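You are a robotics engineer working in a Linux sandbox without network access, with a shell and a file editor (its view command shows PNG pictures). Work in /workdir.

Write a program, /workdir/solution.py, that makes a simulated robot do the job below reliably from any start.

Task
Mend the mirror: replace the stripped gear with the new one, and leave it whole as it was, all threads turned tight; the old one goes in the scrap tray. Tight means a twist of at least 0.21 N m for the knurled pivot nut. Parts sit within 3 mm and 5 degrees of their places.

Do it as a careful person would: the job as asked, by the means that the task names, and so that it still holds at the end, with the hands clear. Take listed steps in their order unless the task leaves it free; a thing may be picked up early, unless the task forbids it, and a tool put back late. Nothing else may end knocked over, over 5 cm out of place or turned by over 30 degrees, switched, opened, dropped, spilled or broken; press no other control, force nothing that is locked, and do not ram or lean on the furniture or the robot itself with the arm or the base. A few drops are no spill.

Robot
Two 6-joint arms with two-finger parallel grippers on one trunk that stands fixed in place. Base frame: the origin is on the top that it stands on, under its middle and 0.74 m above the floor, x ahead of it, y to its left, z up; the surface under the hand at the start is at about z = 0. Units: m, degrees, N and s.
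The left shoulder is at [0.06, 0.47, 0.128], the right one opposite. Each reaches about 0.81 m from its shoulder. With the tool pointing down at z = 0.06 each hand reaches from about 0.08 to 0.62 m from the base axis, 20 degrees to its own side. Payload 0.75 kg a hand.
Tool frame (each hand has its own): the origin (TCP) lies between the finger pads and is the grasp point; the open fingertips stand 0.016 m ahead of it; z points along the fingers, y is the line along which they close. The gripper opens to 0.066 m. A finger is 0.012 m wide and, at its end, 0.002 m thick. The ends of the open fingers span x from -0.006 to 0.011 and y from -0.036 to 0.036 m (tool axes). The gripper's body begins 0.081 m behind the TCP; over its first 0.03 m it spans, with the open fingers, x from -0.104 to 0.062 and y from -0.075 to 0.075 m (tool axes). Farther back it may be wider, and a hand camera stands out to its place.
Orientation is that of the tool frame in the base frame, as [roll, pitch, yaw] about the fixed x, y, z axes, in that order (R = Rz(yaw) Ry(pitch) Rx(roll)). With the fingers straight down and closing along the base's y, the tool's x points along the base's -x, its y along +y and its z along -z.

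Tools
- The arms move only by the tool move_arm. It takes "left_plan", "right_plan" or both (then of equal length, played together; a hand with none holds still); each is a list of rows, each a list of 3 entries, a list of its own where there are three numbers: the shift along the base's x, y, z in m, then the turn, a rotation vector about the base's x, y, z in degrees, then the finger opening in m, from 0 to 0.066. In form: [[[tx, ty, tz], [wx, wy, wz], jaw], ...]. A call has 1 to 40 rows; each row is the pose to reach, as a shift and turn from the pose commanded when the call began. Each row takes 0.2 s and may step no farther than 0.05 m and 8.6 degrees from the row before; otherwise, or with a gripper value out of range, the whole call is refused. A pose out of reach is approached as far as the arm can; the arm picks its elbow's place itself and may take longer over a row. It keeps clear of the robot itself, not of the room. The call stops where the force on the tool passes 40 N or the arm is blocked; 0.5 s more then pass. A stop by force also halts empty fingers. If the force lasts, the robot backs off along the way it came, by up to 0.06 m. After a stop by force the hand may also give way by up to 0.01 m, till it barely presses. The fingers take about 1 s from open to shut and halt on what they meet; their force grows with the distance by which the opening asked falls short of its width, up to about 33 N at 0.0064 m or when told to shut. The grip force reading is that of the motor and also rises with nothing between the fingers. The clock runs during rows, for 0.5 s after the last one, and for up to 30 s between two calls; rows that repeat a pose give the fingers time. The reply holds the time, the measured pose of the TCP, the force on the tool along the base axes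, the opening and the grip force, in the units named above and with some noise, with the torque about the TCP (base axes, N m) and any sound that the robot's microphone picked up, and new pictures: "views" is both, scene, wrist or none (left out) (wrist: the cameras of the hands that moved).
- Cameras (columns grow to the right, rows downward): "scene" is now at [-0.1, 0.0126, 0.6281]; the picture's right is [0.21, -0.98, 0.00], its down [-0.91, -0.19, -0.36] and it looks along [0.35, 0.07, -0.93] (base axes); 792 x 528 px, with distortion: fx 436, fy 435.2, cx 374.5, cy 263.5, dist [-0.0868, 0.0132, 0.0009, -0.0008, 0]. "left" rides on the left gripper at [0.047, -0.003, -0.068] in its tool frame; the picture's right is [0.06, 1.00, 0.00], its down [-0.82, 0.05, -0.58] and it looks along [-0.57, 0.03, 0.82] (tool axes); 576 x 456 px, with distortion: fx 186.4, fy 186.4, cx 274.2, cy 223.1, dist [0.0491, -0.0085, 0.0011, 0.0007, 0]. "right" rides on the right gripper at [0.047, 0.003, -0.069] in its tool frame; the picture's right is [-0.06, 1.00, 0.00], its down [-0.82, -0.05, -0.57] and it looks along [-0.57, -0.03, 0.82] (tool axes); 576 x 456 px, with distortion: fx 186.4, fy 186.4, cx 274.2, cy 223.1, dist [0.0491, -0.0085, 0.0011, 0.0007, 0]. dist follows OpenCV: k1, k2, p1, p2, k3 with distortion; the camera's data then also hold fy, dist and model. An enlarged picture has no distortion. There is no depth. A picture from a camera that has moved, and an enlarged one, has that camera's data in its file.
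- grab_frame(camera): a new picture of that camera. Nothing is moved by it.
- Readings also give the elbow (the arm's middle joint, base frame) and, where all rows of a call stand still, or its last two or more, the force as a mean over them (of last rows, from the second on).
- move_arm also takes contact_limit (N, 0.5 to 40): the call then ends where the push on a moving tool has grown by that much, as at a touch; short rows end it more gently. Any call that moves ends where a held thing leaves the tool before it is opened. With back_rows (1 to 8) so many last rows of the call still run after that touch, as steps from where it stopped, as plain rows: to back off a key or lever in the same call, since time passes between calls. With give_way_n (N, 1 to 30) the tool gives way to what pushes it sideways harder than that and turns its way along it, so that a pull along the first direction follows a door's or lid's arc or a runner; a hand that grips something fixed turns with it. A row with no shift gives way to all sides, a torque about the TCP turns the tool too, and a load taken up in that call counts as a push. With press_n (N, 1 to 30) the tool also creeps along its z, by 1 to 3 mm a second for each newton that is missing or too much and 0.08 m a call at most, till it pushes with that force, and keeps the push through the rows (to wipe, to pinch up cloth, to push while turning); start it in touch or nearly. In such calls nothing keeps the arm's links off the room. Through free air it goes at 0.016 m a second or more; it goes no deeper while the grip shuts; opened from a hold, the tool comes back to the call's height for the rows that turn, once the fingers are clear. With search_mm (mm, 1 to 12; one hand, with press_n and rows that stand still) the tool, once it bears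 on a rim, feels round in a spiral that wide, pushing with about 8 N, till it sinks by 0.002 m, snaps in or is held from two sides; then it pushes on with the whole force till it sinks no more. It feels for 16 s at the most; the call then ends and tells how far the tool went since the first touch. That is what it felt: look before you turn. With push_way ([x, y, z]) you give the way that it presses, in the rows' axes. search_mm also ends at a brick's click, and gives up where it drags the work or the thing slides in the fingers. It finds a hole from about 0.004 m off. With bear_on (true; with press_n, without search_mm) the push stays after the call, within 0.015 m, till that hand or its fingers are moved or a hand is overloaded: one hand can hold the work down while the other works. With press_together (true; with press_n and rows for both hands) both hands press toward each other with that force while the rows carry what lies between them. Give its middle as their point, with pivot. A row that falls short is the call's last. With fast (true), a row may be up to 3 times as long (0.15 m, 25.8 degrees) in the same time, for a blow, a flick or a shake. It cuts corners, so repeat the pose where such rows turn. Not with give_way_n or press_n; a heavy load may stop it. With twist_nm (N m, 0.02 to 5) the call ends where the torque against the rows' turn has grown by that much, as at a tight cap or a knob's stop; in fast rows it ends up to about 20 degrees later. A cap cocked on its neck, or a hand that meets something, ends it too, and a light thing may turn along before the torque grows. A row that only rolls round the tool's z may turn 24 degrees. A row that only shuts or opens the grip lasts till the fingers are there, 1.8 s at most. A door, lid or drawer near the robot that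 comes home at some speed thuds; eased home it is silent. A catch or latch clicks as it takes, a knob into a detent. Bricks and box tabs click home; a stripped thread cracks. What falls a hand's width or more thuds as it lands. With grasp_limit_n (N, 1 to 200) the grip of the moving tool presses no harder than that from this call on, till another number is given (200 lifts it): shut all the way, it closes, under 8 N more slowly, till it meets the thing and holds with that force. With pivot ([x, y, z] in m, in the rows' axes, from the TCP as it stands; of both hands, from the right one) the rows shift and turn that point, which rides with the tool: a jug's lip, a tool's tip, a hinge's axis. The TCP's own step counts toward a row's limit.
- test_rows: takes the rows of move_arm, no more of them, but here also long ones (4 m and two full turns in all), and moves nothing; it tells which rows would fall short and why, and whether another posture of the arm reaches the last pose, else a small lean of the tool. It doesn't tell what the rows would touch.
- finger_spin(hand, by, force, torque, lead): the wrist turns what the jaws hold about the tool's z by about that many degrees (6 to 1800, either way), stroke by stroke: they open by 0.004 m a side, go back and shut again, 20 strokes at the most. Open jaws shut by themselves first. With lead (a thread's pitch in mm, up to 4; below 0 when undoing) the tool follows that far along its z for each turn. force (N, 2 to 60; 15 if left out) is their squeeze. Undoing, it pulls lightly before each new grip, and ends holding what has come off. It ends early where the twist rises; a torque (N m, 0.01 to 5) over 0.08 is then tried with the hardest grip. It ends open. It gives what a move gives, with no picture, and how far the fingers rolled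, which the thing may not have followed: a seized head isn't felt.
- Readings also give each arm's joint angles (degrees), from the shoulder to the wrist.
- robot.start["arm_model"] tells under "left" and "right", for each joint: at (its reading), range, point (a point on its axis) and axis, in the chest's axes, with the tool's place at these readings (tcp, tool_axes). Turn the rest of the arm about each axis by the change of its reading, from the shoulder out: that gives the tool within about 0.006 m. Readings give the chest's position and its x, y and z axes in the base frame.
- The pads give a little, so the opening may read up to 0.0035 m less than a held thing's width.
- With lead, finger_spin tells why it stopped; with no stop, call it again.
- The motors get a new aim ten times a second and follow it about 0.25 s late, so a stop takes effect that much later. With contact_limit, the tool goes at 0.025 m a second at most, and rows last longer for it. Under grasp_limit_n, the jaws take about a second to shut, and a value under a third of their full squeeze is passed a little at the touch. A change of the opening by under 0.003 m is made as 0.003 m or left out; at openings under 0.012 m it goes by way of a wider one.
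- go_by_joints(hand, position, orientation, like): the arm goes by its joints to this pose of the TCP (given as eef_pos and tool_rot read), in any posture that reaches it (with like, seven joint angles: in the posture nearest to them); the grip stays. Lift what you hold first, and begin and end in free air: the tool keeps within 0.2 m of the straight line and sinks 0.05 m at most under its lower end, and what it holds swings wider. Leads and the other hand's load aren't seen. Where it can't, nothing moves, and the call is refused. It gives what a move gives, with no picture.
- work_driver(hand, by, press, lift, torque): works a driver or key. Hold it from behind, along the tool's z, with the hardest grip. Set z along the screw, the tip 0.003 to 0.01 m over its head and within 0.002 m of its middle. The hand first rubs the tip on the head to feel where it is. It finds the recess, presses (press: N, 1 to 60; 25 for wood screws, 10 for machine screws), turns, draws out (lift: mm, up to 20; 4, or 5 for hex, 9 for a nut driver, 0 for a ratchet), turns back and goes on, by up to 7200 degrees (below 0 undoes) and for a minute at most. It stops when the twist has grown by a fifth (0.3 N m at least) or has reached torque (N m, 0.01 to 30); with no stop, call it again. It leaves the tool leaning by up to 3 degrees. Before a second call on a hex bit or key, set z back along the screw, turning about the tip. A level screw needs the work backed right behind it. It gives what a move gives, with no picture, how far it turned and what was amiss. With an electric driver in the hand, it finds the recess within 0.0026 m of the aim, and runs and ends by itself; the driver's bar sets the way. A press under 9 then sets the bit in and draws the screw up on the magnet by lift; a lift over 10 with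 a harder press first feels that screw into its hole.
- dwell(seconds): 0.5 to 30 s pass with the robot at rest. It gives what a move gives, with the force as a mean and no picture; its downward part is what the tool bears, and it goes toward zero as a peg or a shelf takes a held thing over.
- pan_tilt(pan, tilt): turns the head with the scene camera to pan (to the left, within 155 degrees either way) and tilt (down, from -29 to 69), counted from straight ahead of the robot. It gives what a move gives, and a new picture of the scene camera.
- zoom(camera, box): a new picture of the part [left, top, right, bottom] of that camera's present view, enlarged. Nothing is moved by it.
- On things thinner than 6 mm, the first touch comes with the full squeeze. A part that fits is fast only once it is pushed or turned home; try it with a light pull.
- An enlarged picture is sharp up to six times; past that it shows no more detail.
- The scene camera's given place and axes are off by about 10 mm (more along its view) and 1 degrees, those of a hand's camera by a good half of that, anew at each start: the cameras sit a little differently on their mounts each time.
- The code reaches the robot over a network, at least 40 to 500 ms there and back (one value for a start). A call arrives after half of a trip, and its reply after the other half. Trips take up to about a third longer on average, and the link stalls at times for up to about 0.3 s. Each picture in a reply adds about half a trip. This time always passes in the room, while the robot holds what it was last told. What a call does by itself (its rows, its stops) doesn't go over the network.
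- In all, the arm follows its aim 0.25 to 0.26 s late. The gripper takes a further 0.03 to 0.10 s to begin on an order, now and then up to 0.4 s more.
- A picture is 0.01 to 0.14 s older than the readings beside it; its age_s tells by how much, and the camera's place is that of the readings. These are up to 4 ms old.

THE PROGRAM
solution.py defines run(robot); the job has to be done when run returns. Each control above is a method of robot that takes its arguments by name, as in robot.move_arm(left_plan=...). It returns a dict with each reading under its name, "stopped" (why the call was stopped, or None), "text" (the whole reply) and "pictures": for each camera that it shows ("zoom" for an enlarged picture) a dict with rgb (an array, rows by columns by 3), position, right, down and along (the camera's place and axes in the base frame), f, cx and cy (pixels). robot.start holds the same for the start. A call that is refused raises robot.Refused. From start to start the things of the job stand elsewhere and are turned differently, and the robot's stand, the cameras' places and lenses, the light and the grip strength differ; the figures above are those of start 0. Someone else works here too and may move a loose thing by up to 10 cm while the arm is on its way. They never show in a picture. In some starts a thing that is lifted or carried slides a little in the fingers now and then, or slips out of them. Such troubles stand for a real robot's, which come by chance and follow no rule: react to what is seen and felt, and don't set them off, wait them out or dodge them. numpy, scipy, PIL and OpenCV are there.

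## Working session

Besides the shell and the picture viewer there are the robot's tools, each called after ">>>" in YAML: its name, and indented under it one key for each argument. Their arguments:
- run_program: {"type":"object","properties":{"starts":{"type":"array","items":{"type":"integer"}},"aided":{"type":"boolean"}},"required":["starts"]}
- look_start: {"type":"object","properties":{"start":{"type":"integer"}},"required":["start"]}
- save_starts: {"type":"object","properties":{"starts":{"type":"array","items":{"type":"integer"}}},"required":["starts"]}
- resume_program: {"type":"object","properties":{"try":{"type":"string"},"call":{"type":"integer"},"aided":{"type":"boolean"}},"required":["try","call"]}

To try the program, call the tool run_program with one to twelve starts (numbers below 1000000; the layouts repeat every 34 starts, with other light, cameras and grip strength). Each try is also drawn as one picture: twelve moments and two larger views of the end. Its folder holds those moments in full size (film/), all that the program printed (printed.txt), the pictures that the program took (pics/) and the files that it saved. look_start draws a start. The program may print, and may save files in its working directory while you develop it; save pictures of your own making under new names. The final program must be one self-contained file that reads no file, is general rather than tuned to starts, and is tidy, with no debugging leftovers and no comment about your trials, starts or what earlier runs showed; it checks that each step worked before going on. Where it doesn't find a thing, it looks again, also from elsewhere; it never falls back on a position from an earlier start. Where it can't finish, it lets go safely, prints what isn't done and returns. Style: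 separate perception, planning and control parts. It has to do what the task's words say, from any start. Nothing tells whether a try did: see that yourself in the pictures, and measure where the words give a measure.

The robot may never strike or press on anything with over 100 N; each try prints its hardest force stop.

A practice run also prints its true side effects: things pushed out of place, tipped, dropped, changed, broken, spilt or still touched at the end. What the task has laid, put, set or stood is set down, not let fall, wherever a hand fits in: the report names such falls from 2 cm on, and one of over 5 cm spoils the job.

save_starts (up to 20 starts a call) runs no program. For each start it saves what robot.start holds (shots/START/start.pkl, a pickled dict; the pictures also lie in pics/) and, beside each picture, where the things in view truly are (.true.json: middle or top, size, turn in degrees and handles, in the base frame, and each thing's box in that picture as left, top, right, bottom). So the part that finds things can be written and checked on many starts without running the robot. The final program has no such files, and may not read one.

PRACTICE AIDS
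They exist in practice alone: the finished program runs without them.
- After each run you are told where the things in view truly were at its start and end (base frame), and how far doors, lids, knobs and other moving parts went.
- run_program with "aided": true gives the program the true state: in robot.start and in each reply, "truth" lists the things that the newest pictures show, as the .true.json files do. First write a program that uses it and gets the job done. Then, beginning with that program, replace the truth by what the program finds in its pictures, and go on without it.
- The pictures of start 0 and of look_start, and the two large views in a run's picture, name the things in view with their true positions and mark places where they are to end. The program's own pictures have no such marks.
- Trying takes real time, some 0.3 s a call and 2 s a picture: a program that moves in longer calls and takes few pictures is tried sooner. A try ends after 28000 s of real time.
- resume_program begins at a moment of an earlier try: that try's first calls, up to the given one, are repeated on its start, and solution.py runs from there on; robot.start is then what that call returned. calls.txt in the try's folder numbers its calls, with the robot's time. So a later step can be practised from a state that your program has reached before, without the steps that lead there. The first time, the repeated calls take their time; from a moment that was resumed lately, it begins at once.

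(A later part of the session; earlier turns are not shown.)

View /tmp/end050.png

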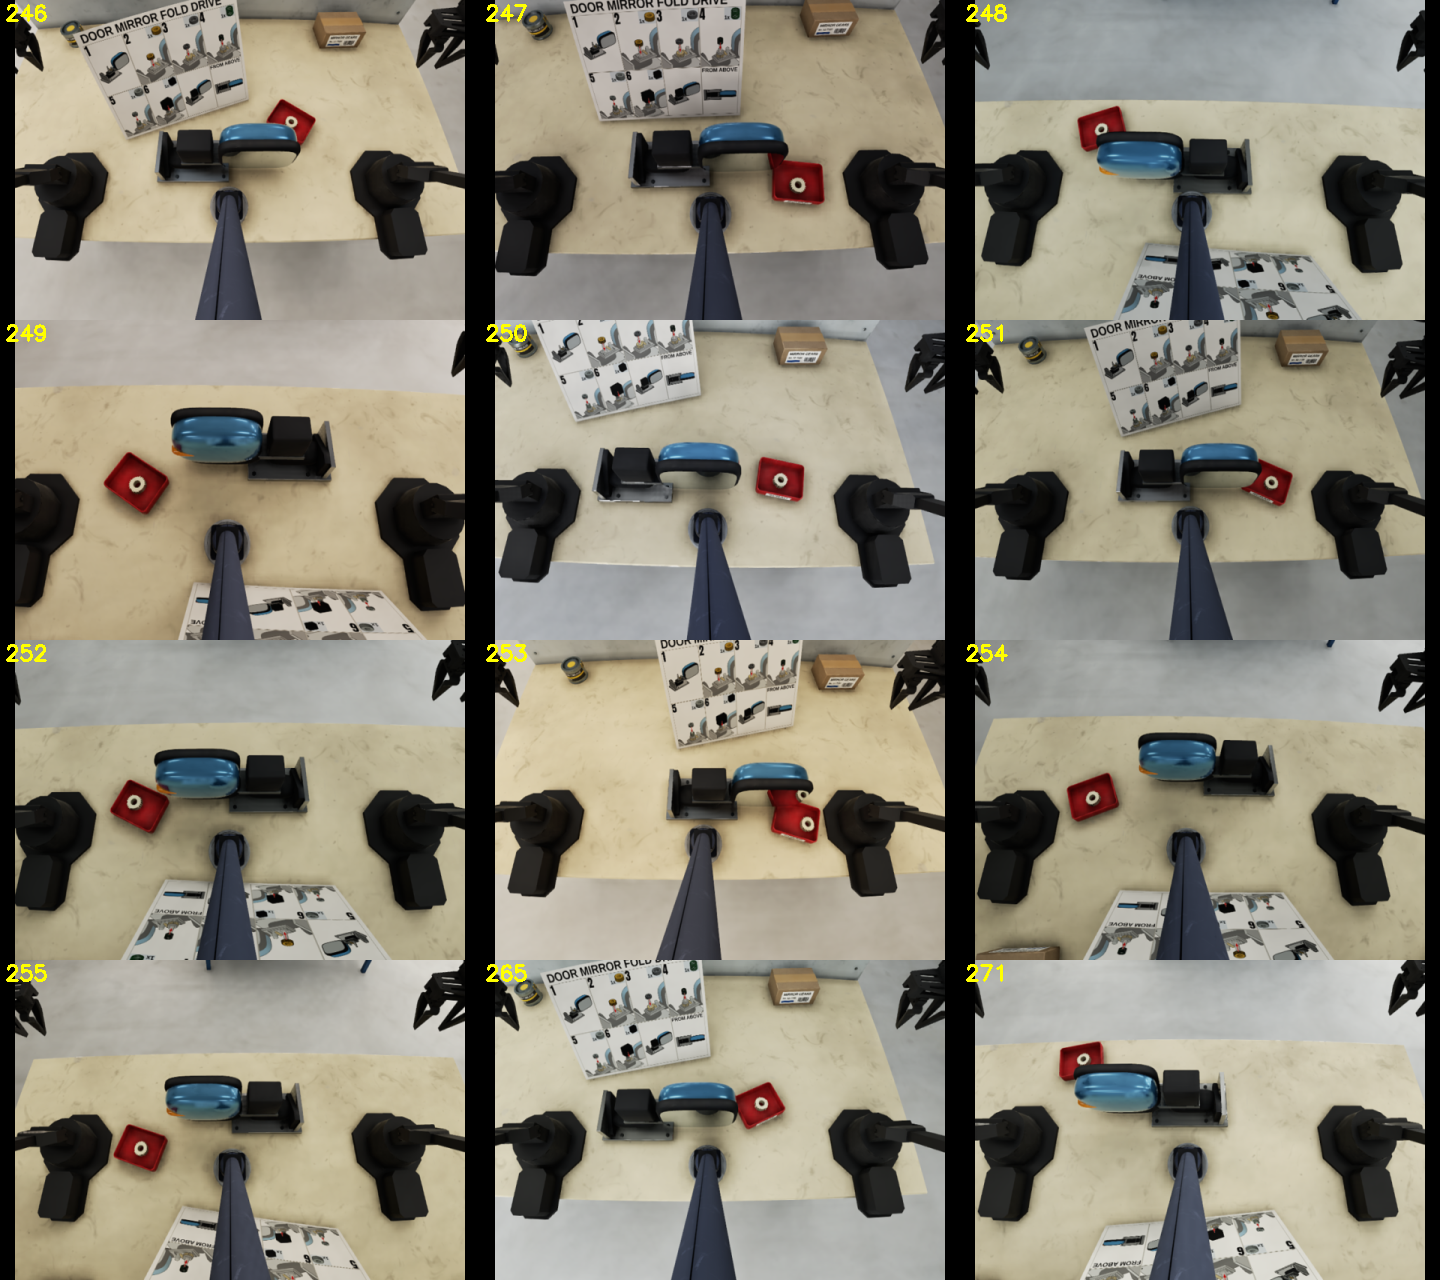

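```bash
cd /workdir && python - <<'E'
import cv2,glob,numpy as np
ims=[]
for d in sorted(glob.glob('runs/050_start*')):
    calls=[l.split() for l in open(d+'/calls.txt') if l[:1].isdigit()]
    shots=[i for i,c in enumerate(calls) if c[3] in('zoom','grab_frame','pan_tilt')]
    last=max(i for i,c in enumerate(calls) if c[3]=='dwell')
    files=sorted(glob.glob(d+'/pics/*.png'))[-len(shots):]
    k=[j for j,i in enumerate(shots) if i>last][1]
    im=cv2.imread(files[k]); im=(255*(im/255.)**.7).astype(np.uint8); im=cv2.resize(im,(400,316),interpolation=cv2.INTER_AREA)
    cv2.putText(im,d[-3:],(5,20),cv2.FONT_HERSHEY_SIMPLEX,.7,(0,255,255),2); ims.append(im)
cv2.imwrite('/tmp/stack050.png',np.vstack([np.hstack(ims[i:i+4]) for i in range(0,12,4)]))
E
for d in runs/050_start*; do cmp -s $d/solution.py solution.py && echo -n "same " || echo -n "DIFF "; done
```

```text
same same same same same same same same same same same same 
```

View /tmp/stack050.png

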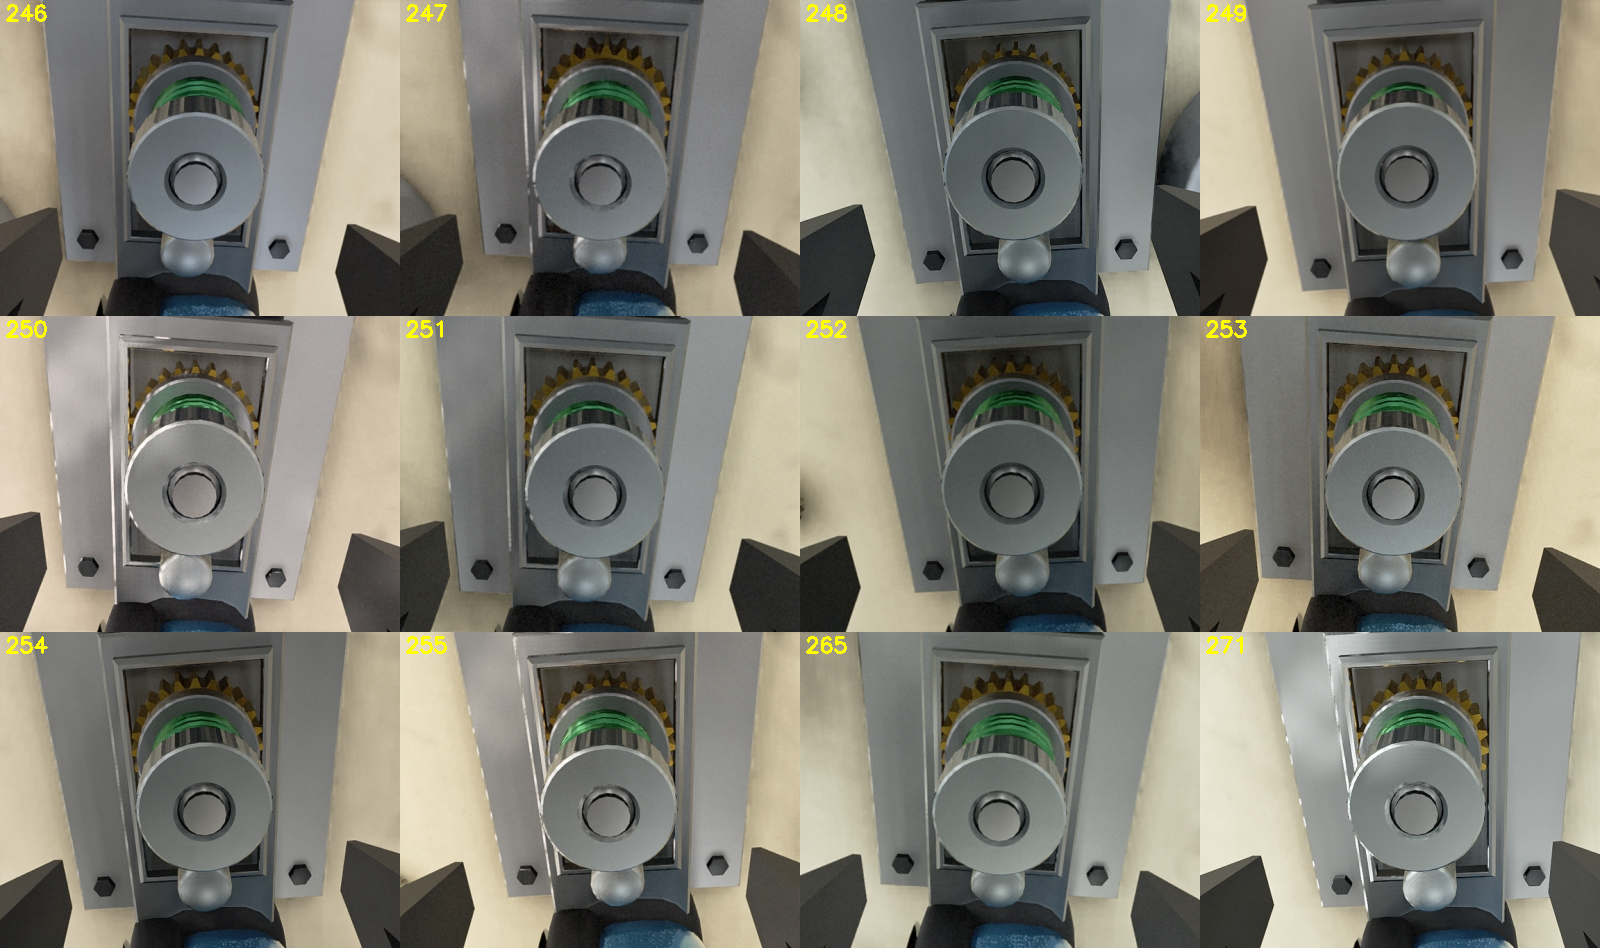

